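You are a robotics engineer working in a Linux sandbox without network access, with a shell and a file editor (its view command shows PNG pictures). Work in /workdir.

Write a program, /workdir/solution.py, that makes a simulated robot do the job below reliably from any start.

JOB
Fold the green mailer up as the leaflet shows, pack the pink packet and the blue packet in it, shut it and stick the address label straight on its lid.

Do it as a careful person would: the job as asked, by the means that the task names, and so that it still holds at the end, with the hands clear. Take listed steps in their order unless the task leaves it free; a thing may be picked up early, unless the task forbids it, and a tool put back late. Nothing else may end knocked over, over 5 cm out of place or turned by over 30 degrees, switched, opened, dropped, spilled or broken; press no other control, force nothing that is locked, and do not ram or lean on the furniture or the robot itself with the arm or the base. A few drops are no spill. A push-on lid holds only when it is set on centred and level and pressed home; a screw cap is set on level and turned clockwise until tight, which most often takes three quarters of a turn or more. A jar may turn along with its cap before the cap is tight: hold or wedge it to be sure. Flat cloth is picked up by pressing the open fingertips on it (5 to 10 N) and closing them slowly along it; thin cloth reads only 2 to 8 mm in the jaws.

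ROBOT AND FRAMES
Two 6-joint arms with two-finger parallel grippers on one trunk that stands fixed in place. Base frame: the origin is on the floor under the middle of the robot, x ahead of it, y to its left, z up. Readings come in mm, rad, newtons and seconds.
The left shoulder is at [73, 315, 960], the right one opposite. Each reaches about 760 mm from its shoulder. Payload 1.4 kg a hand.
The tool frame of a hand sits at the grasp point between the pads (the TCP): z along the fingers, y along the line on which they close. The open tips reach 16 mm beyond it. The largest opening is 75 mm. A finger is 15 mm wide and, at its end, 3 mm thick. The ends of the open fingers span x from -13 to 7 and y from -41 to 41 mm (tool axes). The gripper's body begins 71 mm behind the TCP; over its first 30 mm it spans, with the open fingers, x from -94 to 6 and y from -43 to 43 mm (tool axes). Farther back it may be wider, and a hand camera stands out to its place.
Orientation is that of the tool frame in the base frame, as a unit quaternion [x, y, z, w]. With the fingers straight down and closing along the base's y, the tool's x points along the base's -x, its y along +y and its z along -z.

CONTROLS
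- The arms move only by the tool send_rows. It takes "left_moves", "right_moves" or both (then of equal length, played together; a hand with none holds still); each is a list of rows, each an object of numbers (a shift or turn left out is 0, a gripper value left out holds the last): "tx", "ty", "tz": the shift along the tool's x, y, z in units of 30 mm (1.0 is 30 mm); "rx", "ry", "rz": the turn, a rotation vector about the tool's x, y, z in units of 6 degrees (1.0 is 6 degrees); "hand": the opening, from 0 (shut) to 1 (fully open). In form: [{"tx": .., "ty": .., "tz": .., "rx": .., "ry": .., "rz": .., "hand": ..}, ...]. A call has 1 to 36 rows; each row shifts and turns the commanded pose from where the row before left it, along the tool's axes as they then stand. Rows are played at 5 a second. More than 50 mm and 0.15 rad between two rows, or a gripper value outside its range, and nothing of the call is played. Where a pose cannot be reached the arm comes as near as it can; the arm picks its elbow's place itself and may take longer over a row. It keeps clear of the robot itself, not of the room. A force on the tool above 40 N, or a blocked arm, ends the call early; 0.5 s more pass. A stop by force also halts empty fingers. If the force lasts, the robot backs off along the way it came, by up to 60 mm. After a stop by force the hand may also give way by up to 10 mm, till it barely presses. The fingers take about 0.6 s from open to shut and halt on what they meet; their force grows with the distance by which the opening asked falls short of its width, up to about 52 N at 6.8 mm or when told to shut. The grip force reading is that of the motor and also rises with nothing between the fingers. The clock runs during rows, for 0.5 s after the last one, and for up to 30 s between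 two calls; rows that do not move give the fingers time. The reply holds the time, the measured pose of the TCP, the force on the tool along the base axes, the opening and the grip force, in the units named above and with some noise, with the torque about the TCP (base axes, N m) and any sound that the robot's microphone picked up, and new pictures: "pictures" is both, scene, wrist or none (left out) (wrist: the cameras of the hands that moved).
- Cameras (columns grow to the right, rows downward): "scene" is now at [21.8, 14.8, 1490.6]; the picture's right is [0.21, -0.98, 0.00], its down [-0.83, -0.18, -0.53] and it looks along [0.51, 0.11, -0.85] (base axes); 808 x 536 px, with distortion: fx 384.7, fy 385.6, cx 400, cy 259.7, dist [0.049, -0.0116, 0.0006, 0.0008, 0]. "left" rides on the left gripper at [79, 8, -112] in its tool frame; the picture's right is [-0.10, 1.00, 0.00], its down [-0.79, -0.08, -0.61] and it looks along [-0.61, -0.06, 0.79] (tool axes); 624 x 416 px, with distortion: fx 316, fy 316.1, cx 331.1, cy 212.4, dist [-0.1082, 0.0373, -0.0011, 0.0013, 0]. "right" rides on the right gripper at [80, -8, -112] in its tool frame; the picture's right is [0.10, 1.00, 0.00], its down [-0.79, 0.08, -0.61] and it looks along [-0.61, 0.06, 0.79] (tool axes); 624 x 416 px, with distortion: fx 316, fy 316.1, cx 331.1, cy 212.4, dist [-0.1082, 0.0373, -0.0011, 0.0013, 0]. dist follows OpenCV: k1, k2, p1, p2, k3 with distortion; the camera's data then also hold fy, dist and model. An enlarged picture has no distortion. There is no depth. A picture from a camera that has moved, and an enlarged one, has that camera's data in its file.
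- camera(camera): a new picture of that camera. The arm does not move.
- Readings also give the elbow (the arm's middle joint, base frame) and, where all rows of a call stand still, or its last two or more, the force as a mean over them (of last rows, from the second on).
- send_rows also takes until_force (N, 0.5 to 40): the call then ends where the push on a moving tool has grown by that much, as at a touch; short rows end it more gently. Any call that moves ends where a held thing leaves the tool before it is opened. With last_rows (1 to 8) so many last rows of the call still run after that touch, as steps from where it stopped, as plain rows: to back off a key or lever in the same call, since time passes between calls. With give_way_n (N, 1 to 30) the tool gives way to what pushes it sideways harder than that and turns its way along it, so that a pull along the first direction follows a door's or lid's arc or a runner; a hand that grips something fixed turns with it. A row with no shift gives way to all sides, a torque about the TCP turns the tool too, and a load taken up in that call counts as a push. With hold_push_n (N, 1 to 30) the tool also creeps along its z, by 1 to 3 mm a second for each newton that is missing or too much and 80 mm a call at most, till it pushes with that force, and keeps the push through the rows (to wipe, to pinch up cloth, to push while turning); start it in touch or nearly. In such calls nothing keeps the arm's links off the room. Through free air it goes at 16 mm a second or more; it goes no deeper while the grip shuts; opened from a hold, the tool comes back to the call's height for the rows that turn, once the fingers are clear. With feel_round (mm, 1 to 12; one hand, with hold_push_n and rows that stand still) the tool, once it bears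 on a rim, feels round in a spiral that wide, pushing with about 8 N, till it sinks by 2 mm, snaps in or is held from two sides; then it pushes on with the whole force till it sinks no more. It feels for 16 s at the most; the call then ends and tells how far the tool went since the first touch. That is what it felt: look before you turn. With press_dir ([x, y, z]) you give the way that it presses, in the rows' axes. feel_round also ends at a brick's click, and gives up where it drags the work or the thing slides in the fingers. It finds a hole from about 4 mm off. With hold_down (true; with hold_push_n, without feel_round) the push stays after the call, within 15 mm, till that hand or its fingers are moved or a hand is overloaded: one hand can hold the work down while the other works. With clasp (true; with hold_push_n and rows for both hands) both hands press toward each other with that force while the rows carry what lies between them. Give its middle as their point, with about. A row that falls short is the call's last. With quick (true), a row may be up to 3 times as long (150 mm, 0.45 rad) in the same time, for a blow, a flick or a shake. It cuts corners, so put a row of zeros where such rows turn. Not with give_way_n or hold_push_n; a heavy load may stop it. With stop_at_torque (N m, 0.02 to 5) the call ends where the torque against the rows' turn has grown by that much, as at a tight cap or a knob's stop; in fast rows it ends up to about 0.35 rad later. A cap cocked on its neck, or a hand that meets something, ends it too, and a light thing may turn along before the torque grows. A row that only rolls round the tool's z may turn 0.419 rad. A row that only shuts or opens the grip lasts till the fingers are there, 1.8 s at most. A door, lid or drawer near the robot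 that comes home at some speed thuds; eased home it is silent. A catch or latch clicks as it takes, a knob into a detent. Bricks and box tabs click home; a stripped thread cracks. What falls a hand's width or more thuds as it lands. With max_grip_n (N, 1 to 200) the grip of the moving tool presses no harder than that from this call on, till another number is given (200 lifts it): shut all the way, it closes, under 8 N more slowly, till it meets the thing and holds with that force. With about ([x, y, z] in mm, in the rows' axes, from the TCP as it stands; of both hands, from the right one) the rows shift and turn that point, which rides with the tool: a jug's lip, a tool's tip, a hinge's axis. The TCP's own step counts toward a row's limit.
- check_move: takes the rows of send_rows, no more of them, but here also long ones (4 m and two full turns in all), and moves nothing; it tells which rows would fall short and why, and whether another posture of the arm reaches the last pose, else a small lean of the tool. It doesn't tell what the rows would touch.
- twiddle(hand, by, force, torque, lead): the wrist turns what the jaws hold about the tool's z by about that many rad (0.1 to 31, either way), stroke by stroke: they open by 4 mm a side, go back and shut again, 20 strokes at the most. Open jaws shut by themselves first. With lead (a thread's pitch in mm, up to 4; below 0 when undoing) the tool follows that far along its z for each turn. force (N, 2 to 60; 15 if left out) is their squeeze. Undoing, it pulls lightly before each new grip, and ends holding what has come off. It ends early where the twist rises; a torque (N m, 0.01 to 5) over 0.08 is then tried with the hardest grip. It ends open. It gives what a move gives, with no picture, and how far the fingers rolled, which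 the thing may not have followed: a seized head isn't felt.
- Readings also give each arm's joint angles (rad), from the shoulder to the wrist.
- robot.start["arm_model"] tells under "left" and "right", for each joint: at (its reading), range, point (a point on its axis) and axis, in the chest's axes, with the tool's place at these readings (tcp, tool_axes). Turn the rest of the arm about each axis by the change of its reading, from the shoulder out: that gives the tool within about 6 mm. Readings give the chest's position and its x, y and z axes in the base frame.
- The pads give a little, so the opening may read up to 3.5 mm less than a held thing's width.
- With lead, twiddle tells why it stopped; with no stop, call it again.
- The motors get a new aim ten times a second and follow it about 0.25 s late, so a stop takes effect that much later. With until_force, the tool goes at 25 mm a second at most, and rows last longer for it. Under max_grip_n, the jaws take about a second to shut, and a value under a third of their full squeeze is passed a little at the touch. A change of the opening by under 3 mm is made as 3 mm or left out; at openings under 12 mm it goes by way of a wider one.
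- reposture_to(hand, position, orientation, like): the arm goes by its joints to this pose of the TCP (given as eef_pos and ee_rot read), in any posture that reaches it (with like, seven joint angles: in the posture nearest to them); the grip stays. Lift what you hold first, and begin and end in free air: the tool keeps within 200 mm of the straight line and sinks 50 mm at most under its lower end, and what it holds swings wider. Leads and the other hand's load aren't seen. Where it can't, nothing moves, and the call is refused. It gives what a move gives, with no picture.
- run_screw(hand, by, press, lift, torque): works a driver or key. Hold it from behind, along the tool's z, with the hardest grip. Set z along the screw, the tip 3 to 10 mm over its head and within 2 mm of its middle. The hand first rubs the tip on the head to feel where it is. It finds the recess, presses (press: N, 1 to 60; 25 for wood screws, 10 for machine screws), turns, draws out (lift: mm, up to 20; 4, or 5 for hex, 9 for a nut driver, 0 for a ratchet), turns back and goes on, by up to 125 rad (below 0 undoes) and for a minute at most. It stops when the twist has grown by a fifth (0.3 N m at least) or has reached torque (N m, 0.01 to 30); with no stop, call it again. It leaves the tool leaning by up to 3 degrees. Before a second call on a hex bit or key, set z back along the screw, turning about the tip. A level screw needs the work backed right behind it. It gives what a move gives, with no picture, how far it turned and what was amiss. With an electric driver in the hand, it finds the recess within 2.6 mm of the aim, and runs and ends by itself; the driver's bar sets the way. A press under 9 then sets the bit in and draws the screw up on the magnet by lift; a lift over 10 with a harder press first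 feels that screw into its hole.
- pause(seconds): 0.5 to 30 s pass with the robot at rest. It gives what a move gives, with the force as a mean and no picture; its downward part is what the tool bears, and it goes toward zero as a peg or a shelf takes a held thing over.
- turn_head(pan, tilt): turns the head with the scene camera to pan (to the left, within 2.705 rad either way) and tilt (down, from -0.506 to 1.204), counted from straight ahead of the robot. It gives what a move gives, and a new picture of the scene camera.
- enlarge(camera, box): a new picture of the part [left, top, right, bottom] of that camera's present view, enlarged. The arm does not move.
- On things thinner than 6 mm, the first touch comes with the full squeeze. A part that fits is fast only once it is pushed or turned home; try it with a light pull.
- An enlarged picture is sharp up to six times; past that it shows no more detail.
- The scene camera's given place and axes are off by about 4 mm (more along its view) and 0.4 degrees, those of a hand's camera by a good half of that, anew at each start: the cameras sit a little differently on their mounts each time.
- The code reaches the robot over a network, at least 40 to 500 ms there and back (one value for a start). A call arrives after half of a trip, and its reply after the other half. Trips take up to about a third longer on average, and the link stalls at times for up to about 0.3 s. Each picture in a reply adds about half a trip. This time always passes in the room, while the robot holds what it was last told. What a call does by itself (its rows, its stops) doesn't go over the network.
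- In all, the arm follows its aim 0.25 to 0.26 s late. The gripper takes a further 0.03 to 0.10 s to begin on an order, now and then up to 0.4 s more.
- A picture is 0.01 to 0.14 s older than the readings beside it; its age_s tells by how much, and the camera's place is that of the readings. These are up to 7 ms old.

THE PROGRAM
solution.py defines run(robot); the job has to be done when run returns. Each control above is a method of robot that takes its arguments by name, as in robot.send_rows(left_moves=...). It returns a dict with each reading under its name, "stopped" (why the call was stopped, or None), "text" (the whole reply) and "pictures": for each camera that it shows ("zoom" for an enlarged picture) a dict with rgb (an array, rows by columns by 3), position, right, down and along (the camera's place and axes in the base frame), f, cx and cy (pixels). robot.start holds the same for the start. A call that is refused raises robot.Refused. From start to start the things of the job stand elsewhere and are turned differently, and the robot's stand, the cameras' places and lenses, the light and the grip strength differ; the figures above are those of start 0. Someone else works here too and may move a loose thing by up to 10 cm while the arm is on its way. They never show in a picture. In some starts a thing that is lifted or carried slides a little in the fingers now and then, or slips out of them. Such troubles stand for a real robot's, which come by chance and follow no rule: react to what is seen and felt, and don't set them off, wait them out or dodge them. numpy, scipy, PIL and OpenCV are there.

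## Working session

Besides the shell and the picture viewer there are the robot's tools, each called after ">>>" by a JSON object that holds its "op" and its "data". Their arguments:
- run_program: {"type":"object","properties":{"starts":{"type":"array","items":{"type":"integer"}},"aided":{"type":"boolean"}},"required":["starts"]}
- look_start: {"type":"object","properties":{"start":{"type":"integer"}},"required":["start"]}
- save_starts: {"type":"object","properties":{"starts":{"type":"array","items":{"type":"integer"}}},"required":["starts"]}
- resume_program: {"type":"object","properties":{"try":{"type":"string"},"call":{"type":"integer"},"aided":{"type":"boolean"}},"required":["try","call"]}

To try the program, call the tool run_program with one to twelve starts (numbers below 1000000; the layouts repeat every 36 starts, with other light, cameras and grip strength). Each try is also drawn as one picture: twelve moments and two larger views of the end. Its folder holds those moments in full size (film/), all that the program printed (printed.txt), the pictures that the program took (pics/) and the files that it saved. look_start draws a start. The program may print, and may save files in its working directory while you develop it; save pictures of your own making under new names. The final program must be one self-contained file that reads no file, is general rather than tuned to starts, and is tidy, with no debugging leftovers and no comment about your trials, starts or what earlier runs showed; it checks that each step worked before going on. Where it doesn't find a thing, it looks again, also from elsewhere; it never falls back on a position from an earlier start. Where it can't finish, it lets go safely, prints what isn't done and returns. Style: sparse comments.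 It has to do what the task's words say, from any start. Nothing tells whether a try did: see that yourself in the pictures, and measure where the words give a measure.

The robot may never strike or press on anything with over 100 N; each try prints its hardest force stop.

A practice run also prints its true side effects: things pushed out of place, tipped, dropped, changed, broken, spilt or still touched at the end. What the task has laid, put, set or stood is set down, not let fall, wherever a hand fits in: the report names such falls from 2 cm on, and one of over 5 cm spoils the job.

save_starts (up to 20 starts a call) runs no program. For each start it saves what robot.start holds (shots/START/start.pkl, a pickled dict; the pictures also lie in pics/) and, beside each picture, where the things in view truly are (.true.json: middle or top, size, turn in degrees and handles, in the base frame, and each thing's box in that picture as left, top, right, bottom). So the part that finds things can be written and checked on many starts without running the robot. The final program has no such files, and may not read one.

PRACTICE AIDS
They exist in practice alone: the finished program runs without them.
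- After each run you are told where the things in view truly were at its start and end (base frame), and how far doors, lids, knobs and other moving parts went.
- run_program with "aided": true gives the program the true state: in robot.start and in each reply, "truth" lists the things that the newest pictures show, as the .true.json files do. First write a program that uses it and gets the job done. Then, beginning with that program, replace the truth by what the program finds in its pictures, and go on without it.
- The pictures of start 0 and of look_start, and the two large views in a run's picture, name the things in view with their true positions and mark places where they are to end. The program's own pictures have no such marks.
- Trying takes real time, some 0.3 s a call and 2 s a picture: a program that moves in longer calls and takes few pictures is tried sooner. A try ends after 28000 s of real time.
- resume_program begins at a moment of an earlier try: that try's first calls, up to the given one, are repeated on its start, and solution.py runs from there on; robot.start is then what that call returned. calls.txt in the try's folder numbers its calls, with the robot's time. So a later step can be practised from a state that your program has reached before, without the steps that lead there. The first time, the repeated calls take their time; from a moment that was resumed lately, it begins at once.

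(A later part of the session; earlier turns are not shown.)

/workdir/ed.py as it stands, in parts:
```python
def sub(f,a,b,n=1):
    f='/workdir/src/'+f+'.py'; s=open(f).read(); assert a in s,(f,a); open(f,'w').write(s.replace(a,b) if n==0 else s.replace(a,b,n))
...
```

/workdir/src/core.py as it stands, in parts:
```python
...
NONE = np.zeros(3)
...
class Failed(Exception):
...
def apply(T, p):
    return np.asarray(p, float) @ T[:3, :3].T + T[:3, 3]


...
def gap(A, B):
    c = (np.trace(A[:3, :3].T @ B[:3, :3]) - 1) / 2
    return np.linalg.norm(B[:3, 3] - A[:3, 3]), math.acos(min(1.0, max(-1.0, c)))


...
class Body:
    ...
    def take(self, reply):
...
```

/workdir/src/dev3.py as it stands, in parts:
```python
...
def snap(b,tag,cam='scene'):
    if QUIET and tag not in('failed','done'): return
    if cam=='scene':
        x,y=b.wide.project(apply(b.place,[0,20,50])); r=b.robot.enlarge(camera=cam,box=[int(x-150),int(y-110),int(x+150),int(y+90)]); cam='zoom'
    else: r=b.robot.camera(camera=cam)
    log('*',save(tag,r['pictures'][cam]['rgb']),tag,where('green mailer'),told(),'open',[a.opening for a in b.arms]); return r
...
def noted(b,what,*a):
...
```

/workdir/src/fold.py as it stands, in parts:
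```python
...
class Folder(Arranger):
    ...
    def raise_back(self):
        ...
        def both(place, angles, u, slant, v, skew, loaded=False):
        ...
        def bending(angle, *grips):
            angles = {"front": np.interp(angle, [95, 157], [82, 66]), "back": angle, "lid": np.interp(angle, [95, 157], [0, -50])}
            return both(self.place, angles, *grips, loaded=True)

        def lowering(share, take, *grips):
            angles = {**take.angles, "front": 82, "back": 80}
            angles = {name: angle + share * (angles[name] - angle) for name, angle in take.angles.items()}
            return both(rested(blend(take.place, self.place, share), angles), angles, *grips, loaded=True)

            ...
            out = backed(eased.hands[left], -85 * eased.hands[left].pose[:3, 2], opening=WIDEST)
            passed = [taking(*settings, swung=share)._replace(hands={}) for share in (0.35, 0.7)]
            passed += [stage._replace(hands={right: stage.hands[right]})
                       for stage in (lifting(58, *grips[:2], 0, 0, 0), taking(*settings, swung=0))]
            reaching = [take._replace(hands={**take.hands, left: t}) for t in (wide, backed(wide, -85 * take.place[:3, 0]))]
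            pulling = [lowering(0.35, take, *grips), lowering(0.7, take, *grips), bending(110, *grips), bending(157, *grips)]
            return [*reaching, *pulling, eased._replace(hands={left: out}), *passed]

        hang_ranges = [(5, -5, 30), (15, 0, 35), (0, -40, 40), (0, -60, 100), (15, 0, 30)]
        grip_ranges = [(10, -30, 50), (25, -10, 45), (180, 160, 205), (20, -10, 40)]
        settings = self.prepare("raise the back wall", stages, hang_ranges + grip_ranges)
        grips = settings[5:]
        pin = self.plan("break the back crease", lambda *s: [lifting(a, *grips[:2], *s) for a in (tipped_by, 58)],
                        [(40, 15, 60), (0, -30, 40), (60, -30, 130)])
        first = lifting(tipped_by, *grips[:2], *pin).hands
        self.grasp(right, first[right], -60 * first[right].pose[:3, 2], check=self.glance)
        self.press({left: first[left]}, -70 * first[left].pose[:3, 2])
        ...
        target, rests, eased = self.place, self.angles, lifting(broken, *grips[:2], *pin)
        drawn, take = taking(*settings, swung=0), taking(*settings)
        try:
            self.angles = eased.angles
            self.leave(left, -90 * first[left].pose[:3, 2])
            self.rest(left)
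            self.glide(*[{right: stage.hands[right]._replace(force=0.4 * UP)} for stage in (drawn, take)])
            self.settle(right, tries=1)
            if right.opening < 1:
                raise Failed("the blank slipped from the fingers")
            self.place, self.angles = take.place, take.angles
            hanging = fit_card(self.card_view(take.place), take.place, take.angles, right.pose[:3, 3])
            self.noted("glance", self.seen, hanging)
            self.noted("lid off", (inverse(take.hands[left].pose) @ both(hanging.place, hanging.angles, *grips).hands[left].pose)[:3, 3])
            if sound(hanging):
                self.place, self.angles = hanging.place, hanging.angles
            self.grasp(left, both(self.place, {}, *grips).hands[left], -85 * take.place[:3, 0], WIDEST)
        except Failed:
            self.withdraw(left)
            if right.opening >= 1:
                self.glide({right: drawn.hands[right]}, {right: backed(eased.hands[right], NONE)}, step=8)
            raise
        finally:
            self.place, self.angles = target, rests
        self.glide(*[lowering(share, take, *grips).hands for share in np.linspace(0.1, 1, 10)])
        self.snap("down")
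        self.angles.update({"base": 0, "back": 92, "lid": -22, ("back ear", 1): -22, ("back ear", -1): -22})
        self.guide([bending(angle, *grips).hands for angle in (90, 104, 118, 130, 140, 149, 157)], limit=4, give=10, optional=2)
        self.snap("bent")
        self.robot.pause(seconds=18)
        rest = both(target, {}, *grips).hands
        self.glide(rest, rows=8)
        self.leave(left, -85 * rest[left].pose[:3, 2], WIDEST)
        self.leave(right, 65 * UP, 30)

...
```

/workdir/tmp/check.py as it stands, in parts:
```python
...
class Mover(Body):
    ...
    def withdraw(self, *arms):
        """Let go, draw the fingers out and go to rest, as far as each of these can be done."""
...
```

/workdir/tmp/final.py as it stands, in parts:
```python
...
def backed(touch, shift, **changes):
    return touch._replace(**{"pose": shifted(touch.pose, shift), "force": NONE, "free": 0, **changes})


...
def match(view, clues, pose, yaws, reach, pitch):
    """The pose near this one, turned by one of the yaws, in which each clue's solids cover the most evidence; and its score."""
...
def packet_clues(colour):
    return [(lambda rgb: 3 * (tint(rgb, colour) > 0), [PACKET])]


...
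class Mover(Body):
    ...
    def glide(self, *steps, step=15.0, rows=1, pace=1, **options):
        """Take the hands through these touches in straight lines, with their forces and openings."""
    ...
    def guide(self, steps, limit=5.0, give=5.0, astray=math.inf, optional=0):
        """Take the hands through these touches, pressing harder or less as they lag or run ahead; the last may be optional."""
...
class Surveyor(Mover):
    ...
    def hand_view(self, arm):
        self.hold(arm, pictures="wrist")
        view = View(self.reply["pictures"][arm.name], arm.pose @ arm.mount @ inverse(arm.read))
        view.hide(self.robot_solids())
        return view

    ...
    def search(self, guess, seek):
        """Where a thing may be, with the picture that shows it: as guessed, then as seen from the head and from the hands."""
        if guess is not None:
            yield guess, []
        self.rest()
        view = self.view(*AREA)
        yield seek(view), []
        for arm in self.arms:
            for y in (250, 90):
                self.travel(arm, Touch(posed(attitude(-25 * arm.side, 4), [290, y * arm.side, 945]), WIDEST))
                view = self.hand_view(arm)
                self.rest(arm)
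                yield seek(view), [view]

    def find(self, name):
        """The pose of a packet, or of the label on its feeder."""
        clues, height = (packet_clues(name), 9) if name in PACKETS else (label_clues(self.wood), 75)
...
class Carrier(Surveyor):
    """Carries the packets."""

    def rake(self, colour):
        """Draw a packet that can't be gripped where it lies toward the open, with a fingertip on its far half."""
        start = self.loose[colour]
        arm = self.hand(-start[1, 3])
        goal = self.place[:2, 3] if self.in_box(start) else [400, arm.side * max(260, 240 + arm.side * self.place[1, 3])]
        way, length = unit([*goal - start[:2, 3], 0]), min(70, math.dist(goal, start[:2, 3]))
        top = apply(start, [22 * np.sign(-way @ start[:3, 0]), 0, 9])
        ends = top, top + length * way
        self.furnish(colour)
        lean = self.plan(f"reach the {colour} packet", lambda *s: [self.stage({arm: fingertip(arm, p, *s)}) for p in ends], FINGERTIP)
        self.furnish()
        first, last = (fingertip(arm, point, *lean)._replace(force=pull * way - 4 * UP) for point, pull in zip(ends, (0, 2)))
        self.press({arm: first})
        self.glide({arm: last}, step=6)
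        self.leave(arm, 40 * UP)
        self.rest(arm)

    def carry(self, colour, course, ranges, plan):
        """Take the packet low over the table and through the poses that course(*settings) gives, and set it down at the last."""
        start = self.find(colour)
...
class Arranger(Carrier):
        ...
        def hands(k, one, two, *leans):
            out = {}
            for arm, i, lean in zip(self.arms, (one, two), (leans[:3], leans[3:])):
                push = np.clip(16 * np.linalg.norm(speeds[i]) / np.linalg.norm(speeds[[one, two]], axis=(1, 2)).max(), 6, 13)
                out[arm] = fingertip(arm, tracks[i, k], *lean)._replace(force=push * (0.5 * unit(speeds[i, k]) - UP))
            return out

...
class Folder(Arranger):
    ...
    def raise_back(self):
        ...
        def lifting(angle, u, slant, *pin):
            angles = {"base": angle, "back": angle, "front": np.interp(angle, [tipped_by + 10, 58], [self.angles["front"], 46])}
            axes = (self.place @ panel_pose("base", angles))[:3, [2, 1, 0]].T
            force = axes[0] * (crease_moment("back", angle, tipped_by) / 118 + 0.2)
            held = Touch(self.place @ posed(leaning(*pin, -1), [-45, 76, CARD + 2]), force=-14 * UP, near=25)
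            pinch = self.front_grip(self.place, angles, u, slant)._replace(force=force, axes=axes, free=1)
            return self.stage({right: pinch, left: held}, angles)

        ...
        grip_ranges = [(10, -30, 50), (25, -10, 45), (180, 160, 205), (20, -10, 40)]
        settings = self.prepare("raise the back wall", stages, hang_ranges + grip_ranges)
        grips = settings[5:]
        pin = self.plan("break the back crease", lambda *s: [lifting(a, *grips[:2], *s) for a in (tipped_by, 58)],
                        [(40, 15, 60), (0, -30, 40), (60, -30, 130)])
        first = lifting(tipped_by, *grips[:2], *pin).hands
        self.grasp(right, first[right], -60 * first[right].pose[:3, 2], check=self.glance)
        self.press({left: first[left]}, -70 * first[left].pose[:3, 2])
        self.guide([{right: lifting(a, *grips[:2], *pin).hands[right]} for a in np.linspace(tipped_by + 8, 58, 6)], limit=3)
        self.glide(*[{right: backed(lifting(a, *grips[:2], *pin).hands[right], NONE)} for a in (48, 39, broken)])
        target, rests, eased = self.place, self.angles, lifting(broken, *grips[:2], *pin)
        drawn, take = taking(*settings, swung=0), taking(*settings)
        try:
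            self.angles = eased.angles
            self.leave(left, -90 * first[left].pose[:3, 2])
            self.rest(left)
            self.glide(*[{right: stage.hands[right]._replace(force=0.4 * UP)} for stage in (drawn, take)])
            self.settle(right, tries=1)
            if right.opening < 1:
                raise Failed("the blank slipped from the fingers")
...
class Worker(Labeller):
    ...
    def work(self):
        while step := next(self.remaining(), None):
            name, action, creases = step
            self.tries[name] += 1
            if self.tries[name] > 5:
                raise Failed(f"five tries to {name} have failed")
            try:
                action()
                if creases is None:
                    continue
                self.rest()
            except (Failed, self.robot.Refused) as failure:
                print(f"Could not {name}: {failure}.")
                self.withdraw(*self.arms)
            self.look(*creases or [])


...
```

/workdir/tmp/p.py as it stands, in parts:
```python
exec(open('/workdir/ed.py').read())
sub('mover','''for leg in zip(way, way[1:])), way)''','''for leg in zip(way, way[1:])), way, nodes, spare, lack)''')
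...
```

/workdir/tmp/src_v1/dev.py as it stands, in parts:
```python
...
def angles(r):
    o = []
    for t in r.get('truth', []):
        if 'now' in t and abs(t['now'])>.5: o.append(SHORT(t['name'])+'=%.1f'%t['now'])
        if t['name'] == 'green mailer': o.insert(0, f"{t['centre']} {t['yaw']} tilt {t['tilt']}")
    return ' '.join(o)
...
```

```bash
cd /workdir && sed -n 120,249p src/sight.py; cat runs/105_start434/printed.txt runs/105_start436/printed.txt runs/105_start435/printed.txt; ls tmp | head -100 | tr '\n' ' '
```

```text
    """Where the eye sees the green of the card end: the points, their normals and their panels' numbers."""
    poses, rows = {name: place @ T for name, T in folded(angles).items()}, []
    for number, (name, T) in enumerate(poses.items()):
        points, out, cut = RIMS[name]
        points, out = apply(T, points + CARD * UP * (apply(inverse(T), eye)[2] > 0)), out @ T[:3, :3].T
        rays = unit(points - eye)
        across = np.cross(rays, np.cross(T[:3, 2], out))
        normals = unit(across)
        facing = (normals * out).sum(1) * (np.linalg.norm(across, axis=1) > 0.5)
        brown = cut & ((rays * out).sum(1) < -0.7)
        rows.append(np.c_[points, normals * np.sign(facing)[:, None], brown, np.full(len(cut), number)][np.abs(facing) > 0.06])
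    rows = np.concatenate(rows)
    behind = first_hit(eye, rows[:, :3] + 3.5 * rows[:, 3:6], poses)
    rows = rows[np.isinf(behind) | ((rows[:, 6] > 0) & (behind > 1.01))]
    return rows[:, :3], rows[:, 3:6], rows[:, 7].astype(int)


def match(view, clues, pose, yaws, reach, pitch):
    """The pose near this one, turned by one of the yaws, in which each clue's solids cover the most evidence; and its score."""
    corners = apply(pose, np.concatenate([solid for _, solids in clues for solid in solids]))
    middle, radius = pose[:3, 3], np.linalg.norm(corners - pose[:3, 3], axis=1).max() + np.ptp(corners[:, 2])
    wide, close = (Chart(middle - r, middle + r, pitch, middle[2]) for r in (radius + reach, radius))
    colours = view.sample(wide.points)
    seen = [cv2.GaussianBlur(np.float32(evidence(colours)) * np.isfinite(colours[..., 0]), (0, 0), 1.5) for evidence, _ in clues]
    found = []
    for yaw in yaws:
        turned = tipped(middle, UP, yaw) @ pose
        masks = np.float32([close.shadow([apply(turned, solid) for solid in solids], view.eye) for _, solids in clues])
        _, score, _, cell = cv2.minMaxLoc(sum(cv2.matchTemplate(*pair, cv2.TM_CCORR) for pair in zip(seen, masks)))
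        found.append((score, shifted(turned, [*(pitch * np.array(cell) - reach), 0]), score / masks.sum()))
    return max(found, key=lambda f: f[0])[1:]


def locate(view, place, angles, yaws, reach):
    return match(view, [(lambda rgb: 2 * (tint(rgb, "green") > 0) - 1, card_solids(np.eye(4), angles))], place, yaws, reach, 4)[0]


# `agreed` and `missed` count the visible points of the contour that do and do not lie on an edge in the picture;
# `stray` is the green area (cm2) that the fit leaves unexplained.
Fit = namedtuple("Fit", "place angles information agreed missed stray")


def fit_card(view, place, angles, pivot=None):
    """Fit the place and the angles of the loose creases; with a pivot the card may also leave the table."""
    loose = [name for name, angle in angles.items() if angle % 90]
    hangs = np.array([[hangs_from(name, crease) for crease in loose] for name in PANELS])
    lying = 1e-5 if pivot is None else 1
    prior = np.r_[30, 30, 30 * lying, 0.2 * lying, 0.2 * lying, 0.2, [0.08] * len(loose)] ** -2.0
    middle, angles, total = place[:3, 3] if pivot is None else pivot, dict(angles), np.zeros(len(prior))
    for reach in (30, 24, 18, 13, 9, 7, 7) + (() if pivot is None else (5, 4, 4)):
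        points, normals, panels = contour(view.eye, place, angles)
        if not len(points):
            return Fit(place, angles, np.diag(prior), 0, 0, math.inf)
        offsets, pixel = view.edges(points, normals, reach)
        hinges = [(np.cross(place[:3, :3] @ axis, points - apply(place, point)) * normals).sum(1)
                  for point, axis in (crease_line(name, angles) for name in loose)]
        slopes = np.c_[normals, np.cross(points - middle, normals), np.reshape(hinges, (-1, len(points))).T * hangs[panels]]
        found, step = np.isfinite(offsets), np.zeros(len(prior))
        slopes, wanted = slopes[found] / pixel[found, None], offsets[found] / pixel[found]
        for _ in range(5):
            weighted = slopes.T / (1 + ((wanted - slopes @ step) * 4 / reach) ** 2)
            information = weighted @ slopes + np.diag(prior)
            step = np.linalg.solve(information, weighted @ wanted - prior * total)
        total += step
        place = nudge(step, middle) @ place
        angles.update({name: angles[name] + math.degrees(change) for name, change in zip(loose, step[6:])})
    seen, close = np.isfinite(view.sample(points[None])[0, :, 0]), np.abs(offsets) < 0.62 * reach * pixel
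    stray = (view.green & ~view.covered(card_solids(place, angles))).sum() * view.pixel_size(points).mean() ** 2 / 100
    return Fit(place, angles, information, (seen & close).sum(), (seen & ~close).sum(), stray)


def reshaped(mask, how, cells):
    return cv2.morphologyEx(np.uint8(mask), how, cv2.getStructuringElement(cv2.MORPH_ELLIPSE, (cells, cells))) > 0


def packet_clues(colour):
    return [(lambda rgb: 3 * (tint(rgb, colour) > 0), [PACKET])]


def grey(rgb, wood):
    """The brightness of what has no colour, relative to the table's."""
    red, green, blue = np.moveaxis(rgb / wood, -1, 0)
    return np.where((blue > 1.35 * red) & (blue > 1.2 * green) & (green > red), red, np.nan)


def label_clues(wood):
    margin = [block(x, y, [0]) for x, y in (((-58, 58), (46, 92)), ((-58, -50), (-12, 46)), ((50, 58), (-12, 46)))]
    return [(lambda rgb: 2 * reshaped(grey(rgb, wood) > 0.9, cv2.MORPH_CLOSE, 5) - 1, [LABEL]),
            (lambda rgb: 3 * (grey(rgb, wood) < 0.8) - 1, margin)]


def wood_colour(view):
    colours = view.sample(Chart((300, -350), (600, 350), 8).points)
    warmth = colours[..., 0] / (colours[..., 2] + 5)
    return np.median(colours[warmth > 0.9 * np.nanpercentile(warmth, 90)], axis=0)


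def wooden(rgb, wood):
    shade = rgb / wood
    level = shade.mean(-1, keepdims=True)
    return ((np.abs(shade - level) < 0.09 * level) & (level > 0.4)).all(-1)


def find_table(view, wood):
    """The corner of the room in which the table stands, with x toward the wall behind and y toward the one on the left."""
    chart = Chart((100, -700), (1100, 800), 4)
    points = chart.points[reshaped(wooden(view.sample(chart.points), wood), cv2.MORPH_OPEN, 5)]

    def edge(values):
        values = np.sort(values)
        rank = np.arange(len(values))
        scores = rank - np.searchsorted(values, values - 12) - 0.3 * rank[::-1]
        return scores.max(), values[scores.argmax()]

    found = [(R, *map(edge, (points @ R).T[:2])) for R in (turn(UP, yaw) for yaw in np.arange(-12.25, 12.5, 0.5))]
    R, (_, x), (_, y) = max(found, key=lambda f: f[1][0] + f[2][0])
    return frame(R, R @ [x, y, TABLE])


def find_others(view, wood, table, known):
    """Solids round whatever else stands on the table. What hides the table's far edge is tall and leans back."""
    chart = Chart((100, -800), (1000, 750), 4)
    colours, (x, y, _) = view.sample(chart.points), np.moveaxis(apply(inverse(table), chart.points), -1, 0)
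    explained = wooden(colours, wood) | reshaped(chart.shadow(known, view.eye), cv2.MORPH_DILATE, 9) | np.isnan(colours[..., 0])
    mask = reshaped((15 - DEPTH < x) & (x < -25) & (y < -25) & ~explained, cv2.MORPH_OPEN, 5)
    for points in chart.patches(mask, 900):
        foot = cv2.approxPolyDP(cv2.convexHull(points), 4, True)[:, 0]
        foot = np.c_[foot, np.full(len(foot), TABLE)]
        tall = apply(inverse(table), foot)[:, 0].max() > -60
        yield np.r_[foot - 50 * UP, foot, foot + (table[:3, :3] @ [70, 0, 270] if tall else 35 * UP)]
Could not lay the blank out: the pink packet was moved.
Could not lay the blank out: the pink packet was moved.
Could not raise the back wall: the card does not follow the hand.
Stopped, as the mailer is not to be seen. Not done: fold the left back ear, fold the left front ear, fold the right back ear, fold the right front ear, bend the right side up, lock the right side, bend the left side up, lock the left side, pack the pink packet, pack the blue packet, crease the right wing, crease the left wing, crease the tuck flap, fold the right wing in, fold the left wing in, tuck the lid in, press the lid shut, take the label, stick the label on, rub the label down.
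Could not lay the blank out: the blue packet was moved.
Could not lay the blank out: the blue packet was moved.
Could not lay the blank out: the blue packet was moved.
Could not lay the blank out: the blue packet was moved.
Could not lay the blank out: the blue packet was moved.
Stopped, as five tries to lay the blank out have failed. Not done: lay the blank out, lift the front wall, raise the front wall, raise the back wall, fold the left back ear, fold the left front ear, fold the right back ear, fold the right front ear, stand the back wall up, bend the right side up, lock the right side, stand the back wall up, bend the left side up, lock the left side, pack the pink packet, pack the blue packet, crease the right wing, crease the left wing, crease the tuck flap, fold the right wing in, fold the left wing in, tuck the lid in, press the lid shut, take the label, stick the label on, rub the label down.
Could not pack the pink packet: there is no room to carry the pink packet.
Could not pack the pink packet: a hand is blocked.
Could not pack the pink packet: a hand is blocked.
a.png air.py b.png body.py body2.py body3.py body4.py cal.pkl cal2.pkl calq.txt check.py cv.py d2.py drags.py dry dry_a.txt e.py ears.py f008.png f013.png f018.png f023.png f028.png f033.png f039.png f044.png f050.png f055.png f062.png f067.png f072.png f077.png f082.png f087.png f093.png f098.png f104.png f109.png feas.py final.py final_v1.py final_v2.py floor.py fr.py fr2.py fr3.py hits.pkl l.txt lab1.py lab2.py lockstat.py lw.py m0.png m1.png m2.png maps.py o.py o1 o1.txt o2 o2.txt opt1.py p.py p1.py p2.py peek.py pk.py pkm.py r1.py r2.py rb.py rb2.py reach.py rec.pkl sb.py scan.py seat.py shut.py src_before_integration src_before_wrap src_v1 step.sh t.py t1.py t2.py t3.py t382.py t385.py t4.py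 t5.py t6.py t7.py t8.py t9.py tables.pkl tcurl.py tuckstat.py v.py w10.png w11.png 
```

```bash
cd /workdir && cat ed.py; python3 - <<'E'
exec(open('/workdir/ed.py').read())
sub('pack','''        view = self.hand_view(arm)
        seen, score = match(view, packet_clues(colour), start, range(-30, 31, 3), 40, 2)
        self.noted("hover", colour, view, seen, score)
        if score < 0.25 or gap(seen, start)[0] > 14:
            raise Failed(f"the {colour} packet was moved")
''','''        self.confirm(colour, self.hand_view(arm))
''')
sub('pack','''    """Carries the packets."""

''','''    """Carries the packets."""

    doubted = np.eye(4)

    def confirm(self, colour, view):
        """Check from the hand that the packet still lies where it was found, unless the head has found it there twice."""
        pose = self.loose[colour]
        near, far = (match(view, packet_clues(colour), pose, range(-30, 31, 3), reach, 2)[1] for reach in (10, 40))
        self.noted("hover", f"{colour} far {far:.2f}", view, pose, near)
        if near < max(0.25, 0.85 * far) and gap(pose, self.doubted)[0] > 5:
            self.doubted = pose
            raise Failed(f"the {colour} packet was moved")

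''')
sub('main','''            if self.tries[name] > 5:
                raise Failed(f"five tries to {name} have failed")''','''            if self.tries[name] > 7:
                raise Failed(f"seven tries to {name} have failed")''')
sub('fold','''        self.guide([{right: lifting(a, *grips[:2], *pin).hands[right]} for a in np.linspace(tipped_by + 8, 58, 6)], limit=3)
        self.snap("broken")
        self.glide(*[{right: backed(lifting(a, *grips[:2], *pin).hands[right], NONE)} for a in (48, 39, broken)])
''','''        lifts = [lifting(a, *grips[:2], *pin).hands[right] for a in np.linspace(tipped_by + 8, 58, 6)]
        self.guide([{right: touch} for touch in lifts], limit=3)
        slid = lifts[-1].axes[1] @ (apply(lifts[-1].pose, lifts[-1].at) - apply(right.pose, lifts[-1].at)) > 5
        slid = self.inject("slid", slid)
        self.snap("broken")
        self.glide(*[{right: backed(lifting(a, *grips[:2], *pin).hands[right], NONE)} for a in (48, 39, 18 if slid else broken)])
        if slid:
            raise Failed("the front wall slid in the fingers")
''')
E
grep -n "def miss" -A6 src/core.py; grep -n "def settle" -A25 src/core.py; cat final.py; cat build.py; cat sum.sh
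```

```text
def sub(f,a,b,n=1):
    f='/workdir/src/'+f+'.py'; s=open(f).read(); assert a in s,(f,a); open(f,'w').write(s.replace(a,b) if n==0 else s.replace(a,b,n))
def cut(f,a,b,new=''):
    f='/workdir/src/'+f+'.py'; s=open(f).read(); i=s.index(a); j=s.index(b,i) if b else len(s); open(f,'w').write(s[:i]+new+s[j:])
198:    def miss(self, at=TIP):
199-        return apply(self.goal, at) - apply(self.pose, at)
200-
201-    def slack(self, q):
202-        """Distance (rad) to the nearest joint limit."""
203-        return min((q - Q_LOW).min(), (Q_HIGH - q).min())
204-
332:    def settle(self, *arms, tolerance=1.0, tries=4):
333-        """Work the joints against their friction until the free hands stand where they were sent."""
334-        for _ in range(tries):
335-            late = [a for a in arms if gap(a.true_pose(a.q), a.goal)[0] > tolerance]
336-            if not late:
337-                break
338-            for arm in late:
339-                miss = arm.aim - arm.q
340-                off, way = np.abs(miss) > 0.0012, np.sign(miss)
341-                further = off & (arm.way * way > 0.9)
342-                arm.trim = np.clip(np.where(further, arm.trim + 0.8 * miss, arm.trim * np.where(off, 0.5, 1)), -0.02, 0.02)
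343-                arm.way = np.where(off, way, arm.way)
344-            if not self.play({a: [a.aim] for a in late}):
345-                raise Failed("a hand is blocked")
346-
347-
348-def aimed(point, z, x, at=TIP):
349-    """Pose with the fingers along z, the camera side toward x and the tool point `at` on point."""
350-    z = unit(z)
351-    x = unit(np.asarray(x, float) - np.dot(x, z) * z)
352-    R = np.column_stack([x, cross(z, x), z])
353-    return frame(R, np.asarray(point, float) - R @ at)
"""final.py [out]: the program without the development hooks"""
import re,sys,ast,collections
MAIN='core blank shape plan sight mover survey pack arrange fold lid label main'.split()
s=open('/workdir/src/head.txt').read()+'\n\n'.join(open(f'/workdir/src/{n}.py').read().rstrip('\n')+'\n' for n in MAIN)
s=re.sub(r'(?m)^ *self\.(snap|trace|planned|noted)\(.*\n|^ *self\.seen = view\n','',s)
s=s.replace('def approved(self, what, make, ','def approved(self, what, ').replace('self.approved(what, make, ','self.approved(what, ')
assert not re.search(r'snap|noted|self\.seen|self\.trace|planned\(',s)
tree=ast.parse(s); used=collections.Counter(); made=[]
for n in ast.walk(tree):
    if isinstance(n,ast.Name): used.update([n.id]) if isinstance(n.ctx,ast.Load) else made.append(n.id)
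    elif isinstance(n,ast.Attribute): used.update([n.attr]) if isinstance(n.ctx,ast.Load) else made.append(n.attr)
    elif isinstance(n,(ast.FunctionDef,ast.ClassDef)): made.append(n.name)
    elif isinstance(n,ast.alias): made.append(n.asname or n.name)
print('unused',sorted({m for m in made if not used[m]}))
for f in ast.walk(tree):
    if isinstance(f,(ast.FunctionDef,ast.Lambda)):
        loads={n.id for n in ast.walk(f) if isinstance(n,ast.Name) and isinstance(n.ctx,ast.Load)}
        idle=[a for a in [a.arg for a in f.args.args]+[n.id for n in ast.walk(f) if isinstance(n,ast.Name) and isinstance(n.ctx,ast.Store)] if a not in loads and a!='_']
        if idle: print('idle',getattr(f,'name','lambda'),f.lineno,idle)
L=s.split('\n'); print(len(L),'lines',len(s),'chars; over 120:',sum(len(l)>120 for l in L),'over 140:',sum(len(l)>140 for l in L),'max',max(map(len,L)))
open(sys.argv[1] if sys.argv[1:] else '/workdir/solution.py','w').write(s)
"""build.py [extra parts] [@RUN[.start]:checkpoint ...] [-until] [limit=SECONDS]"""
import sys,glob,pickle
MAIN='core blank shape plan sight mover survey pack arrange fold lid label main'.split()
A=sys.argv[1:]; parts=MAIN+['dev3']+[a for a in A if a[0] not in '@-' and '=' not in a]; until=[a[1:] for a in A if a[0]=='-']; R={}
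opt=dict(a.split('=') for a in A if '=' in a)
for a in A:
    if a[0]=='@':
        run,ck=a[1:].split(':'); run,_,start=run.partition('.'); d=glob.glob(f'/workdir/runs/{int(run):03d}_start{start or "*"}')[0]
        R[start]=(int(run),ck); print('resume',d,'call',pickle.load(open(f'{d}/ck_{ck}.pkl','rb'))[0])
s='\n\n'.join(open(f'/workdir/src/{n}.py').read() for n in parts)+f'\nRESUME={R!r}\nUNTIL={until[0] if until else None!r}\nLIMIT={opt.get("limit",6000)}\nQUIET={opt.get("quiet",0)}\n'
open(opt.get('out','/workdir/solution.py'),'w').write(s)
# sum.sh RUN: per start, the failures and how it ended
for d in $(ls -d /workdir/runs/$(printf %03d $1)_start* | sort -t t -k3 -n); do echo "$(basename $d | cut -d_ -f2): $(awk '/^==/{split($0,a,"|"); s=substr(a[1],4); t=a[2]} /^FAILED/{printf "[%s> %s] ", s, substr($0,8,60)} /^(DONE|UNTIL|GAVE|CRASH)/{printf "%s @%s%s", substr($0,1,40), s, t}' $d/log.txt)"; done
```

```bash
cd /workdir && for f in runs/10[034]_start*/log.txt runs/09[56]_start*/log.txt; do awk -v f=$f '/plan break the back/{p=1} p&&/ r miss/{l=$0} p&&/lid off/{print f, l, "|", $0; p=0}' $f; done | sed 's/runs\///; s/\/log.txt//' | cut -c1-190 | awk '{print}' | head -80
```

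```text
100_start111      r miss [ 1.1 -1.1 -2.6] F [ 2.2 -0.   0. ] extra [1.3] read [ 6.3  1.1 -3.7] |   lid off [-4. -2. -0.]
100_start112      r miss [-1.2 -1.  -3.5] F [2.2 0.  0. ] extra [1.3] read [ 5.5  1.3 -0.9] |   lid off [ 1. -1. -2.]
100_start115      r miss [-0.3 -1.3 -1.7] F [2.2 0.  0. ] extra [1.4] read [ 6.   1.2 -1.5] |   lid off [-3. -4.  4.]
100_start116      r miss [ 1.2 -1.4 -3.2] F [2.2 0.  0. ] extra [1.2] read [ 5.9  0.6 -2.1] |   lid off [ 1.  2. -4.]
100_start121      r miss [ 0.1 -2.  -2.4] F [2.2 0.  0. ] extra [1.3] read [ 6.7  2.7 -0.4] |   lid off [-2. -4.  0.]
100_start123      r miss [ 1.3 11.3 -1.3] F [ 2.2 -0.  -0. ] extra [2.3] read [ 5.5  3.2 -3.1] |   lid off [-12.  -5.  -0.]
100_start126      r miss [ 0.1 -2.3 -2.2] F [ 2.2 -0.  -0. ] extra [1.1] read [ 5.7  1.1 -1.7] |   lid off [-2. -3. -2.]
100_start128      r miss [ 1.6 -1.2 -2.1] F [2.2 0.  0. ] extra [0.9] read [ 6.7  1.2 -2. ] |   lid off [-3. -4. -1.]
100_start129      r miss [-1.1 -0.5 -1.7] F [ 2.2 -0.  -0. ] extra [1.1] read [ 6.3  0.9 -1.2] |   lid off [-4. -2. -1.]
100_start138      r miss [ 0.9 -1.5 -1.9] F [2.2 0.  0. ] extra [0.9] read [ 4.8  0.4 -2. ] |   lid off [ -3. -11.  -0.]
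100_start141      r miss [ 0.5 -1.3 -3.8] F [2.2 0.  0. ] extra [0.9] read [ 6.2  1.7 -2.3] |   lid off [-3. -2. -1.]
100_start155      r miss [ 0.7 -1.2 -4.7] F [ 2.2 -0.  -0. ] extra [1.2] read [4.7 0.7 0.2] |   lid off [-5. -3.  0.]
103_start362      r miss [ 1.3 -0.1 -1.3] F [2.2 0.  0. ] extra [1.3] read [ 5.6 -0.3 -1.2] |   lid off [-2. -3. -2.]
103_start363      r miss [ 0.6 -2.3 -3.3] F [ 2.2 -0.   0. ] extra [1.] read [ 2.9 -0.4 -0.5] |   lid off [-2. -2. -2.]
103_start364      r miss [ 0.  -1.1 -3.8] F [ 2.2 -0.  -0. ] extra [0.7] read [ 7.5  0.9 -1.3] |   lid off [-1. -1. -3.]
103_start367      r miss [ 3.5 14.7 -1.3] F [ 2.2 -0.  -0. ] extra [3.] read [3.3 3.2 0.2] |   lid off [-15.  -5.  -0.]
103_start382      r miss [ 1.8 -1.4 -4.6] F [ 2.2  0.  -0. ] extra [1.1] read [ 5.4  1.5 -2.1] |   lid off [-2. -3. -1.]
103_start385      r miss [ 0.9 -1.2 -3. ] F [2.2 0.  0. ] extra [0.6] read [5.8 0.9 0.3] |   lid off [-2. -3. -1.]
103_start387      r miss [ 0.2 -0.6 -4. ] F [ 2.2 -0.  -0. ] extra [1.3] read [5.5 1.3 0.4] |   lid off [-3. -2. -1.]
103_start388      r miss [ 0.8 -1.5 -0.4] F [ 2.2  0.  -0. ] extra [1.3] read [ 2.3 -0.7  0.1] |   lid off [-3. -3.  3.]
103_start393      r miss [-0.9 -1.1 -2.4] F [ 2.2 -0.  -0. ] extra [0.8] read [ 9.1  1.1 -3.9] |   lid off [-1. -3.  3.]
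103_start394      r miss [ 1.7 -1.6 -0.8] F [ 2.2  0.  -0. ] extra [0.8] read [ 8.5  1.3 -2.5] |   lid off [-5. -9.  2.]
103_start395      r miss [ 1.4 -1.9 -2. ] F [ 2.2 -0.  -0. ] extra [1.] read [ 5.5  1.2 -1.3] |   lid off [-3. -3. -1.]
103_start396      r miss [ 0.9 -0.9 -4.1] F [ 2.2 -0.   0. ] extra [1.] read [ 5.6  0.4 -0.9] |   lid off [-1. -3. -2.]
104_start1016      r miss [-0.1 -0.7 -0.5] F [ 2.2 -0.   0. ] extra [1.5] read [ 5.2  0.7 -2.1] |   lid off [-1. -3.  0.]
104_start1019      r miss [ 1.4 -1.6 -3.8] F [2.2 0.  0. ] extra [0.9] read [ 4.8  0.9 -0.5] |   lid off [-1. -3. -2.]
104_start1020      r miss [ 1.3 -1.2 -1.6] F [ 2.2 -0.   0. ] extra [1.] read [ 5.8  0.2 -1.6] |   lid off [-3. -8.  1.]
104_start1026      r miss [ 1.4 -0.4 -0.4] F [ 2.2  0.  -0. ] extra [0.8] read [ 5.6 -0.2 -2.2] |   lid off [-2. -3.  0.]
104_start1028      r miss [ 1.4 -2.3 -1.1] F [ 2.2 -0.   0. ] extra [0.8] read [ 8.6  1.1 -2.6] |   lid off [-4. -6.  0.]
104_start1029      r miss [ 1.8  6.8 -2.5] F [ 2.2 -0.  -0. ] extra [2.4] read [ 4.8  2.3 -1. ] |   lid off [-3.  1. -2.]
104_start394      r miss [ 0.4 -1.1 -2. ] F [ 2.2 -0.  -0. ] extra [1.] read [ 6.5  1.5 -1.4] |   lid off [-4. -9. -1.]
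104_start409      r miss [-0.  -1.5 -3.7] F [ 2.2 -0.  -0. ] extra [0.9] read [ 7.   1.5 -2.7] |   lid off [-1. -2. -2.]
104_start411      r miss [ 1.4 -1.4 -1.2] F [ 2.2 -0.  -0. ] extra [0.8] read [7.8 1.2 0.3] |   lid off [-4. -1.  1.]
104_start420      r miss [ 1.4 -0.8 -1.2] F [ 2.2 -0.   0. ] extra [1.1] read [ 5.3  1.3 -2.5] |   lid off [-4. -4.  1.]
104_start426      r miss [ 0.2 -0.6 -1.8] F [2.2 0.  0. ] extra [1.] read [ 1.2 -0.8  0.1] |   lid off [-0. -4. -1.]
104_start430      r miss [ 0.1 -0.8 -1.7] F [2.2 0.  0. ] extra [0.7] read [ 6.9  0.6 -2.8] |   lid off [-4. -8. -0.]
095_start36      r miss [ 0.4 -0.6 -2.9] F [ 2.2 -0.   0. ] extra [0.6] read [ 8.1  0.6 -3.9] |   lid off [-4. -4.  1.]
095_start51      r miss [-1.9 -0.1 -2.6] F [ 2.2 -0.   0. ] extra [0.2] read [4.7 1.9 0. ] |   lid off [ 1. -0. -1.]
095_start52      r miss [ 1.6 -0.9 -2.3] F [ 2.2 -0.   0. ] extra [1.] read [ 7.7  2.  -2.7] |   lid off [-2. -1. -2.]
095_start53      r miss [ 1.3  0.2 -0.9] F [2.2 0.  0. ] extra [1.1] read [ 6.3  0.9 -3.7] |   lid off [-5. -9.  3.]
095_start55      r miss [ 1.2 -1.6 -3.6] F [ 2.2 -0.   0. ] extra [1.1] read [ 5.1  1.8 -1. ] |   lid off [ -5. -10.  -2.]
095_start57      r miss [ 1.3 -1.6 -2.6] F [ 2.2 -0.  -0. ] extra [0.8] read [ 3.3  0.3 -1.2] |   lid off [-5. -2.  2.]
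095_start58      r miss [ 0.9 -1.9 -1.3] F [ 2.2 -0.   0. ] extra [1.5] read [ 3.4  1.8 -0.2] |   lid off [-1.  1. -1.]
095_start59      r miss [ 2.  -0.  -1.4] F [ 2.2 -0.  -0. ] extra [0.9] read [ 5.9  1.3 -2.3] |   lid off [-1. -1. -1.]
095_start60      r miss [ 0.8 -1.3 -1.4] F [2.2 0.  0. ] extra [0.9] read [ 2.5 -0.3 -0.2] |   lid off [-2. -4. -2.]
095_start64      r miss [ 1.8 -0.7 -2. ] F [2.2 0.  0. ] extra [1.6] read [ 4.   0.5 -0.5] |   lid off [-2. -1.  1.]
095_start70      r miss [ 0.4 -1.1 -2.3] F [ 2.2 -0.  -0. ] extra [0.9] read [ 8.7  2.1 -2.4] |   lid off [-3. -9.  1.]
095_start71      r miss [ 0.3 -1.5 -0.6] F [ 2.2  0.  -0. ] extra [1.8] read [ 3.8  1.4 -1.1] |   lid off [ -3. -10.  -1.]
096_start101      r miss [ 0.3 -0.3 -1.1] F [ 2.2 -0.   0. ] extra [1.4] read [ 7.7  1.9 -3.3] |   lid off [-6. -4. -0.]
096_start102      r miss [ 1.4 -0.7 -2. ] F [ 2.2 -0.  -0. ] extra [1.1] read [ 4.7  0.3 -0.5] |   lid off [ 2. -3. -1.]
096_start104      r miss [ 1.4 -0.8 -3.5] F [ 2.2  0.  -0. ] extra [1.2] read [ 7.1  1.5 -0.6] |   lid off [-3. -0.  1.]
096_start241      r miss [ 0.8 -1.7 -2.1] F [ 2.2 -0.   0. ] extra [1.4] read [ 3.1  0.7 -0.2] |   lid off [ 0. -2.  2.]
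096_start73      r miss [ 1.1 -0.1 -1. ] F [ 2.2 -0.   0. ] extra [0.4] read [ 6.5  1.  -2.4] |   lid off [-2. -2. -1.]
096_start74      r miss [ 1.5 -1.3 -2.4] F [ 2.2 -0.  -0. ] extra [1.2] read [ 6.2  1.5 -0.8] |   lid off [-2. -2. -1.]
096_start77      r miss [-0.2 -1.9  1.8] F [ 2.2 -0.   0. ] extra [0.6] read [-1.3 -1.1 -0. ] |   lid off [ -5. -10.  -0.]
096_start78      r miss [ 1.1 -0.  -5.5] F [2.2 0.  0. ] extra [0.8] read [ 6.2  0.5 -1. ] |   lid off [-6. -5. -1.]
096_start81      r miss [-1.  -1.6 -2.4] F [ 2.2 -0.   0. ] extra [1.3] read [ 5.8  0.6 -1.7] |   lid off [-2. -4.  3.]
096_start82      r miss [ 1.3 -0.5 -0.6] F [ 2.2 -0.   0. ] extra [0.9] read [ 4.7  0.6 -0.9] |   lid off [-8. -7.  2.]
096_start98      r miss [ 1.7 -1.5 -2.1] F [ 2.2 -0.   0. ] extra [1.3] read [ 5.1  0.1 -1.8] |   lid off [-4. -5.  1.]
096_start99      r miss [ 0.5 -0.2 -1.6] F [ 2.2  0.  -0. ] extra [1.1] read [ 2.6  0.9 -0.7] |   lid off [-5. -3.  3.]
```

```bash
cd /workdir && python3 - <<'E'
exec(open('/workdir/ed.py').read())
sub('fold','''apply(right.pose, lifts[-1].at)) > 5
        slid = self.inject("slid", slid)
''','''apply(right.pose, lifts[-1].at)) > 9
''')
sub('fold','''            if right.opening < 1:
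                raise Failed("the blank slipped from the fingers")
            self.place, self.angles = take.place''','''            check_hold()
            self.place, self.angles = take.place''')
sub('fold','''        hang_ranges = [''','''        def check_hold():
            if right.opening < 1:
                raise Failed("the front wall slipped from the fingers")

        hang_ranges = [''')
sub('fold','''        self.glide(*[lowering(share, take, *grips).hands for share in np.linspace(0.1, 1, 10)])
        self.snap("down")
        self.angles.update({"base": 0, "back": 92, "lid": -22, ("back ear", 1): -22, ("back ear", -1): -22})
        self.guide([bending(angle, *grips).hands for angle in (90, 104, 118, 130, 140, 149, 157)], limit=4, give=10, optional=2)
        self.snap("bent")
''','''        self.angles.update(base=0, back=45)
        try:
            self.glide(*[lowering(share, take, *grips).hands for share in np.linspace(0.1, 1, 10)])
            self.snap("down")
            check_hold()
            self.guide([bending(angle, *grips).hands for angle in (90, 104, 118, 130, 140, 149, 157)], limit=4, give=10, optional=2)
            check_hold()
        except Failed:
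            if right.opening < 1:
                self.withdraw(right)
                self.glide({left: both(target, {}, *grips).hands[left]}, step=8)
            raise
        self.angles.update({"back": 92, "lid": -22, ("back ear", 1): -22, ("back ear", -1): -22})
        self.snap("bent")
''')
E
sed -n 150,215p src/fold.py; sed -n 225,331p src/core.py; cat src/blank.py
```

```text
            passed += [stage._replace(hands={right: stage.hands[right]})
                       for stage in (lifting(58, *grips[:2], 0, 0, 0), taking(*settings, swung=0))]
            reaching = [take._replace(hands={**take.hands, left: t}) for t in (wide, backed(wide, -85 * take.place[:3, 0]))]
            pulling = [lowering(0.35, take, *grips), lowering(0.7, take, *grips), bending(110, *grips), bending(157, *grips)]
            return [*reaching, *pulling, eased._replace(hands={left: out}), *passed]

        def check_hold():
            if right.opening < 1:
                raise Failed("the front wall slipped from the fingers")

        hang_ranges = [(5, -5, 30), (15, 0, 35), (0, -40, 40), (0, -60, 100), (15, 0, 30)]
        grip_ranges = [(10, -30, 50), (25, -10, 45), (180, 160, 205), (20, -10, 40)]
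        settings = self.prepare("raise the back wall", stages, hang_ranges + grip_ranges)
        grips = settings[5:]
        pin = self.plan("break the back crease", lambda *s: [lifting(a, *grips[:2], *s) for a in (tipped_by, 58)],
                        [(40, 15, 60), (0, -30, 40), (60, -30, 130)])
        first = lifting(tipped_by, *grips[:2], *pin).hands
        self.grasp(right, first[right], -60 * first[right].pose[:3, 2], check=self.glance)
        self.press({left: first[left]}, -70 * first[left].pose[:3, 2])
        lifts = [lifting(a, *grips[:2], *pin).hands[right] for a in np.linspace(tipped_by + 8, 58, 6)]
        self.guide([{right: touch} for touch in lifts], limit=3)
        slid = lifts[-1].axes[1] @ (apply(lifts[-1].pose, lifts[-1].at) - apply(right.pose, lifts[-1].at)) > 9
        self.snap("broken")
        self.glide(*[{right: backed(lifting(a, *grips[:2], *pin).hands[right], NONE)} for a in (48, 39, 18 if slid else broken)])
        if slid:
            raise Failed("the front wall slid in the fingers")
        target, rests, eased = self.place, self.angles, lifting(broken, *grips[:2], *pin)
        drawn, take = taking(*settings, swung=0), taking(*settings)
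        try:
            self.angles = eased.angles
            self.leave(left, -90 * first[left].pose[:3, 2])
            self.rest(left)
            self.glide(*[{right: stage.hands[right]._replace(force=0.4 * UP)} for stage in (drawn, take)])
            self.settle(right, tries=1)
            check_hold()
            self.place, self.angles = take.place, take.angles
            hanging = fit_card(self.card_view(take.place), take.place, take.angles, right.pose[:3, 3])
            self.noted("glance", self.seen, hanging)
            self.noted("lid off", (inverse(take.hands[left].pose) @ both(hanging.place, hanging.angles, *grips).hands[left].pose)[:3, 3])
            if sound(hanging):
                self.place, self.angles = hanging.place, hanging.angles
            self.grasp(left, both(self.place, {}, *grips).hands[left], -85 * take.place[:3, 0], WIDEST)
        except Failed:
            self.withdraw(left)
            if right.opening >= 1:
                self.glide({right: drawn.hands[right]}, {right: backed(eased.hands[right], NONE)}, step=8)
            raise
        finally:
            self.place, self.angles = target, rests
        self.angles.update(base=0, back=45)
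        try:
            self.glide(*[lowering(share, take, *grips).hands for share in np.linspace(0.1, 1, 10)])
            self.snap("down")
            check_hold()
            self.guide([bending(angle, *grips).hands for angle in (90, 104, 118, 130, 140, 149, 157)], limit=4, give=10, optional=2)
            check_hold()
        except Failed:
            if right.opening < 1:
                self.withdraw(right)
                self.glide({left: both(target, {}, *grips).hands[left]}, step=8)
            raise
        self.angles.update({"back": 92, "lid": -22, ("back ear", 1): -22, ("back ear", -1): -22})
        self.snap("bent")
        self.robot.pause(seconds=18)
        rest = both(target, {}, *grips).hands
        self.glide(rest, rows=8)
    @property
    def goal(self):
        return self.true_pose(self.aim)


class Body:
    """The robot, commanded in true poses."""

    clicks = 0

    def __init__(self, robot):
        self.robot = robot
        self.left, self.right = self.arms = Arm("left"), Arm("right")
        self.take(robot.start)
        for arm in self.arms:
            self.resync(arm)

    def take(self, reply):
        self.reply = reply
        self.clicks += str(reply.get("heard")).count("click")
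        for arm in self.arms:
            n = arm.name
            if n + "_eef_pos" not in reply:
                continue
            arm.read = frame(Rotation.from_quat(reply[n + "_ee_rot"]).as_matrix(), reply[n + "_eef_pos"])
            arm.q = np.array(reply[n + "_joint angles"])[[0, 1, 3, 4, 5, 6]]
            arm.force = np.array(reply.get(n + "_mean force", reply[n + "_wrist_force"]))
            arm.opening = reply[n + "_opening"]
        return reply

    def resync(self, arm):
        arm.sent, arm.aim, arm.trim, arm.lead = arm.read.copy(), arm.q.copy(), np.zeros(6), np.zeros(6)

    def relax(self, arm):
        """Make the pose that the hand has reached its commanded one."""
        orientation, joints = Rotation.from_matrix(arm.read[:3, :3]).as_quat().tolist(), np.insert(arm.q, 2, 0).tolist()
        with suppress(self.robot.Refused):
            self.robot.reposture_to(hand=arm.name, position=arm.read[:3, 3].tolist(), orientation=orientation, like=joints)
            self.resync(arm)

    def rows(self, arm, steps):
        out = []
        for q, grip, lead in steps:
            arm.way = np.clip(arm.way + (q - arm.aim) / 0.004, -1, 1)
            arm.trim = arm.trim * np.exp(-np.abs(q - arm.aim) / 0.05)
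            arm.aim, arm.lead = q, lead
            T = arm.links(q + arm.trim + LAG * arm.way + lead)[0]
            step = inverse(arm.sent) @ T
            arm.sent = T
            values = np.r_[step[:3, 3] / 30, np.degrees(rot_log(step[:3, :3])) / 6]
            row = dict(zip(("tx", "ty", "tz", "rx", "ry", "rz"), values.tolist()))
            if grip is not None:
                row["hand"] = arm.grip = float(grip)
            out.append(row)
        return out

    def parted(self, paths, grips, leads, pace):
        """Each arm's (joints, grip, lead) row by row, with long steps cut up."""
        n = len(next(iter(paths.values())))
        steps = {a: [(a.aim, None, a.lead)] for a in paths}
        for i in range(n):
            ends = {a: (qs[i], leads[a][i] if a in leads else a.lead) for a, qs in paths.items()}
            starts = {a: steps[a][-1] for a in paths}
            sizes = [gap(a.links(starts[a][0] + starts[a][2])[0], a.links(q + lead)[0]) for a, (q, lead) in ends.items()]
            swings = [np.abs(q - starts[a][0]).max() / 0.2 for a, (q, _) in ends.items()]
            parts = math.ceil(max(1, *swings, *(max(d / 36, turn / 0.11) for d, turn in sizes)) / pace)
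            for arm, (q, lead) in ends.items():
                q0, _, lead0 = starts[arm]
                grip = grips[arm][i] if np.ndim(grips.get(arm)) else grips.get(arm)
                steps[arm] += [(q0 + (q - q0) * k / parts, grip, lead0 + (lead - lead0) * k / parts)
                               for k in range(1, parts + 1)]
        return {a: rows[1:] for a, rows in steps.items()}

    def play(self, paths, grips=None, leads=None, pace=1, **options):
        """Play joint paths of equal length, one per arm."""
        steps = self.parted(paths, grips or {}, leads or {}, pace)
        count = max(map(len, steps.values()))
        for i in range(0, count, 36):
            moves = {a.name + "_moves": self.rows(a, rows[i:i + 36]) for a, rows in steps.items()}
            reply = self.take(self.robot.send_rows(**moves, quick=pace > 1, **options))
            if reply["stopped"]:
                steps = {arm: steps.get(arm, [(arm.aim, None, arm.lead)] * count) for arm in self.arms}
                for arm in self.arms:
                    self.resync(arm)
                # Card that eases between open jaws ends a call like a lost load; the rest is played on.
                eased = re.search(r"row (\d+).*held thing", reply["text"])
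                if not eased:
                    return False
                rest = {arm: list(zip(*rows[i + int(eased[1]) - 1:])) for arm, rows in steps.items()}
                return self.play(*({arm: parts[k] for arm, parts in rest.items()} for k in range(3)), pace, **options)
            if "out of reach" in reply["text"]:
                for arm in paths:
                    self.resync(arm)
                    self.relax(arm)
                return False
        return True

    def sweep(self, arm, start, end):
        """A path that is straight in joint space, and slow at both ends."""
        distance, angle = gap(arm.links(start)[0], arm.links(end)[0])
        n = math.ceil(max(np.abs(end - start).max() / 0.1, distance / 32, angle / 0.1, 1))
        speeds = np.r_[0.35, 0.7, np.ones(n - 1), 0.6, 0.3, 0.1]
        return list(start + np.outer(np.cumsum(speeds) / speeds.sum(), end - start))

    def hold(self, arm, rows=1, grip=None, **options):
        return self.play({arm: [arm.aim] * rows}, {arm: grip}, **options)

def mirrored(points):
    return [(-u, v) for u, v in points][::-1]


def symmetric(points):
    return points + mirrored(points)


def blank_panels():
    """Panels by name: parent, a point on the crease, the direction away from it, and the outline."""
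    ear = [(85.4, 62.7), (136, 62.7), (139.5, 65.6), (139.5, 104.3), (115.3, 118), (85.4, 120.5)]
    panels = {
        "base": (None, (0, 59), (0, -1), symmetric([(88.5, -59), (88.5, 59)])),
        "front": ("base", (0, -59), (0, -1),
                  symmetric([(5.2, -113.1), (9.1, -117), (10.5, -122.2), (85.4, -122.2), (85.4, -59)])),
        "back": ("base", (0, 59), (0, 1), symmetric([(85.4, 59), (85.4, 122)])),
        "lid": ("back", (0, 122), (0, 1), symmetric([(77.3, 122), (77.3, 236.4)])),
        "tuck": ("lid", (0, 236.4), (0, 1),
                 symmetric([(72, 236.4), (72, 271.5), (70.2, 279.8), (65.8, 286.9), (59, 291.8), (50.5, 293.4)])),
    }
    right = {
        "front ear": ("front", 85.4, [(u, -v) for u, v in ear][::-1]),
        "back ear": ("back", 85.4, ear),
        "wing": ("lid", 77.3, [(77.3, 124), (93.7, 130.8), (104, 138.4), (117, 152.8), (130.7, 173.5),
                               (130.7, 211.6), (77.3, 229.6)]),
        "outer": ("base", 88.5, [(88.5, -60.1), (151.3, -60.1), (151.3, 60.1), (88.5, 60.1)]),
        "top": ("outer", 151.3, [(151.3, -56.1), (158, -56.1), (158, 56.1), (151.3, 56.1)]),
        "inner": ("top", 158, [(158, -56), (219.1, -53), (219.1, 53), (158, 56)]),
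    }
    for s in (1, -1):
        for name, (parent, u, outline) in right.items():
            parent = (parent, s) if parent in right else parent
            panels[name, s] = (parent, (s * u, 0), (s, 0), outline if s > 0 else mirrored(outline))
    return panels


PANELS = blank_panels()
CARD = 3.0


@lru_cache(4096)
def creased(name, angle):
    _, point, away, _ = PANELS[name]
    return nudge(np.array([0, 0, 0, away[1], -away[0], 0]) * math.radians(angle), np.array([*point, CARD / 2]))


def panel_pose(name, angles):
    """A panel's move from its place in the flat blank, for crease angles in degrees. The base may tip about its back edge."""
    return panel_pose(PANELS[name][0], angles) @ creased(name, angles.get(name, 0.0)) if name else np.eye(4)


def folded(angles):
    return {name: panel_pose(name, angles) for name in PANELS}


def crease_line(name, angles):
    """A point on a crease, and the axis about which it folds."""
    _, point, away, _ = PANELS[name]
    T = panel_pose(name, angles)
    return apply(T, [*point, CARD / 2]), T[:3, :3] @ [away[1], -away[0], 0]


@lru_cache(None)
def panel_size(name):
    """A panel's length along its crease, and its width from there."""
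    _, point, away, outline = PANELS[name]
    out = (np.array(outline) - point) @ away
    return np.ptp(np.array(outline)[out < 0.1] @ away[::-1]), out.max()


def crease_moment(name, angle, rest):
    """The moment (N mm) that holds a crease at this angle."""
    spring = max(12.0, 0.44 * abs(angle) + 5, 0.8 * abs(rest) + 9)
    ears = np.interp(angle, [135, 143], [0, 250]) if name in ("front", "back") else 0
    return ears + 1.35 * panel_size(name)[0] * min(1.0, max(-1.0 if rest < 10 else -0.2, (angle - rest) / spring))


def sprung_back(angle):
    return math.copysign(max(0.0, 0.56 * abs(angle) - 5), angle)
```

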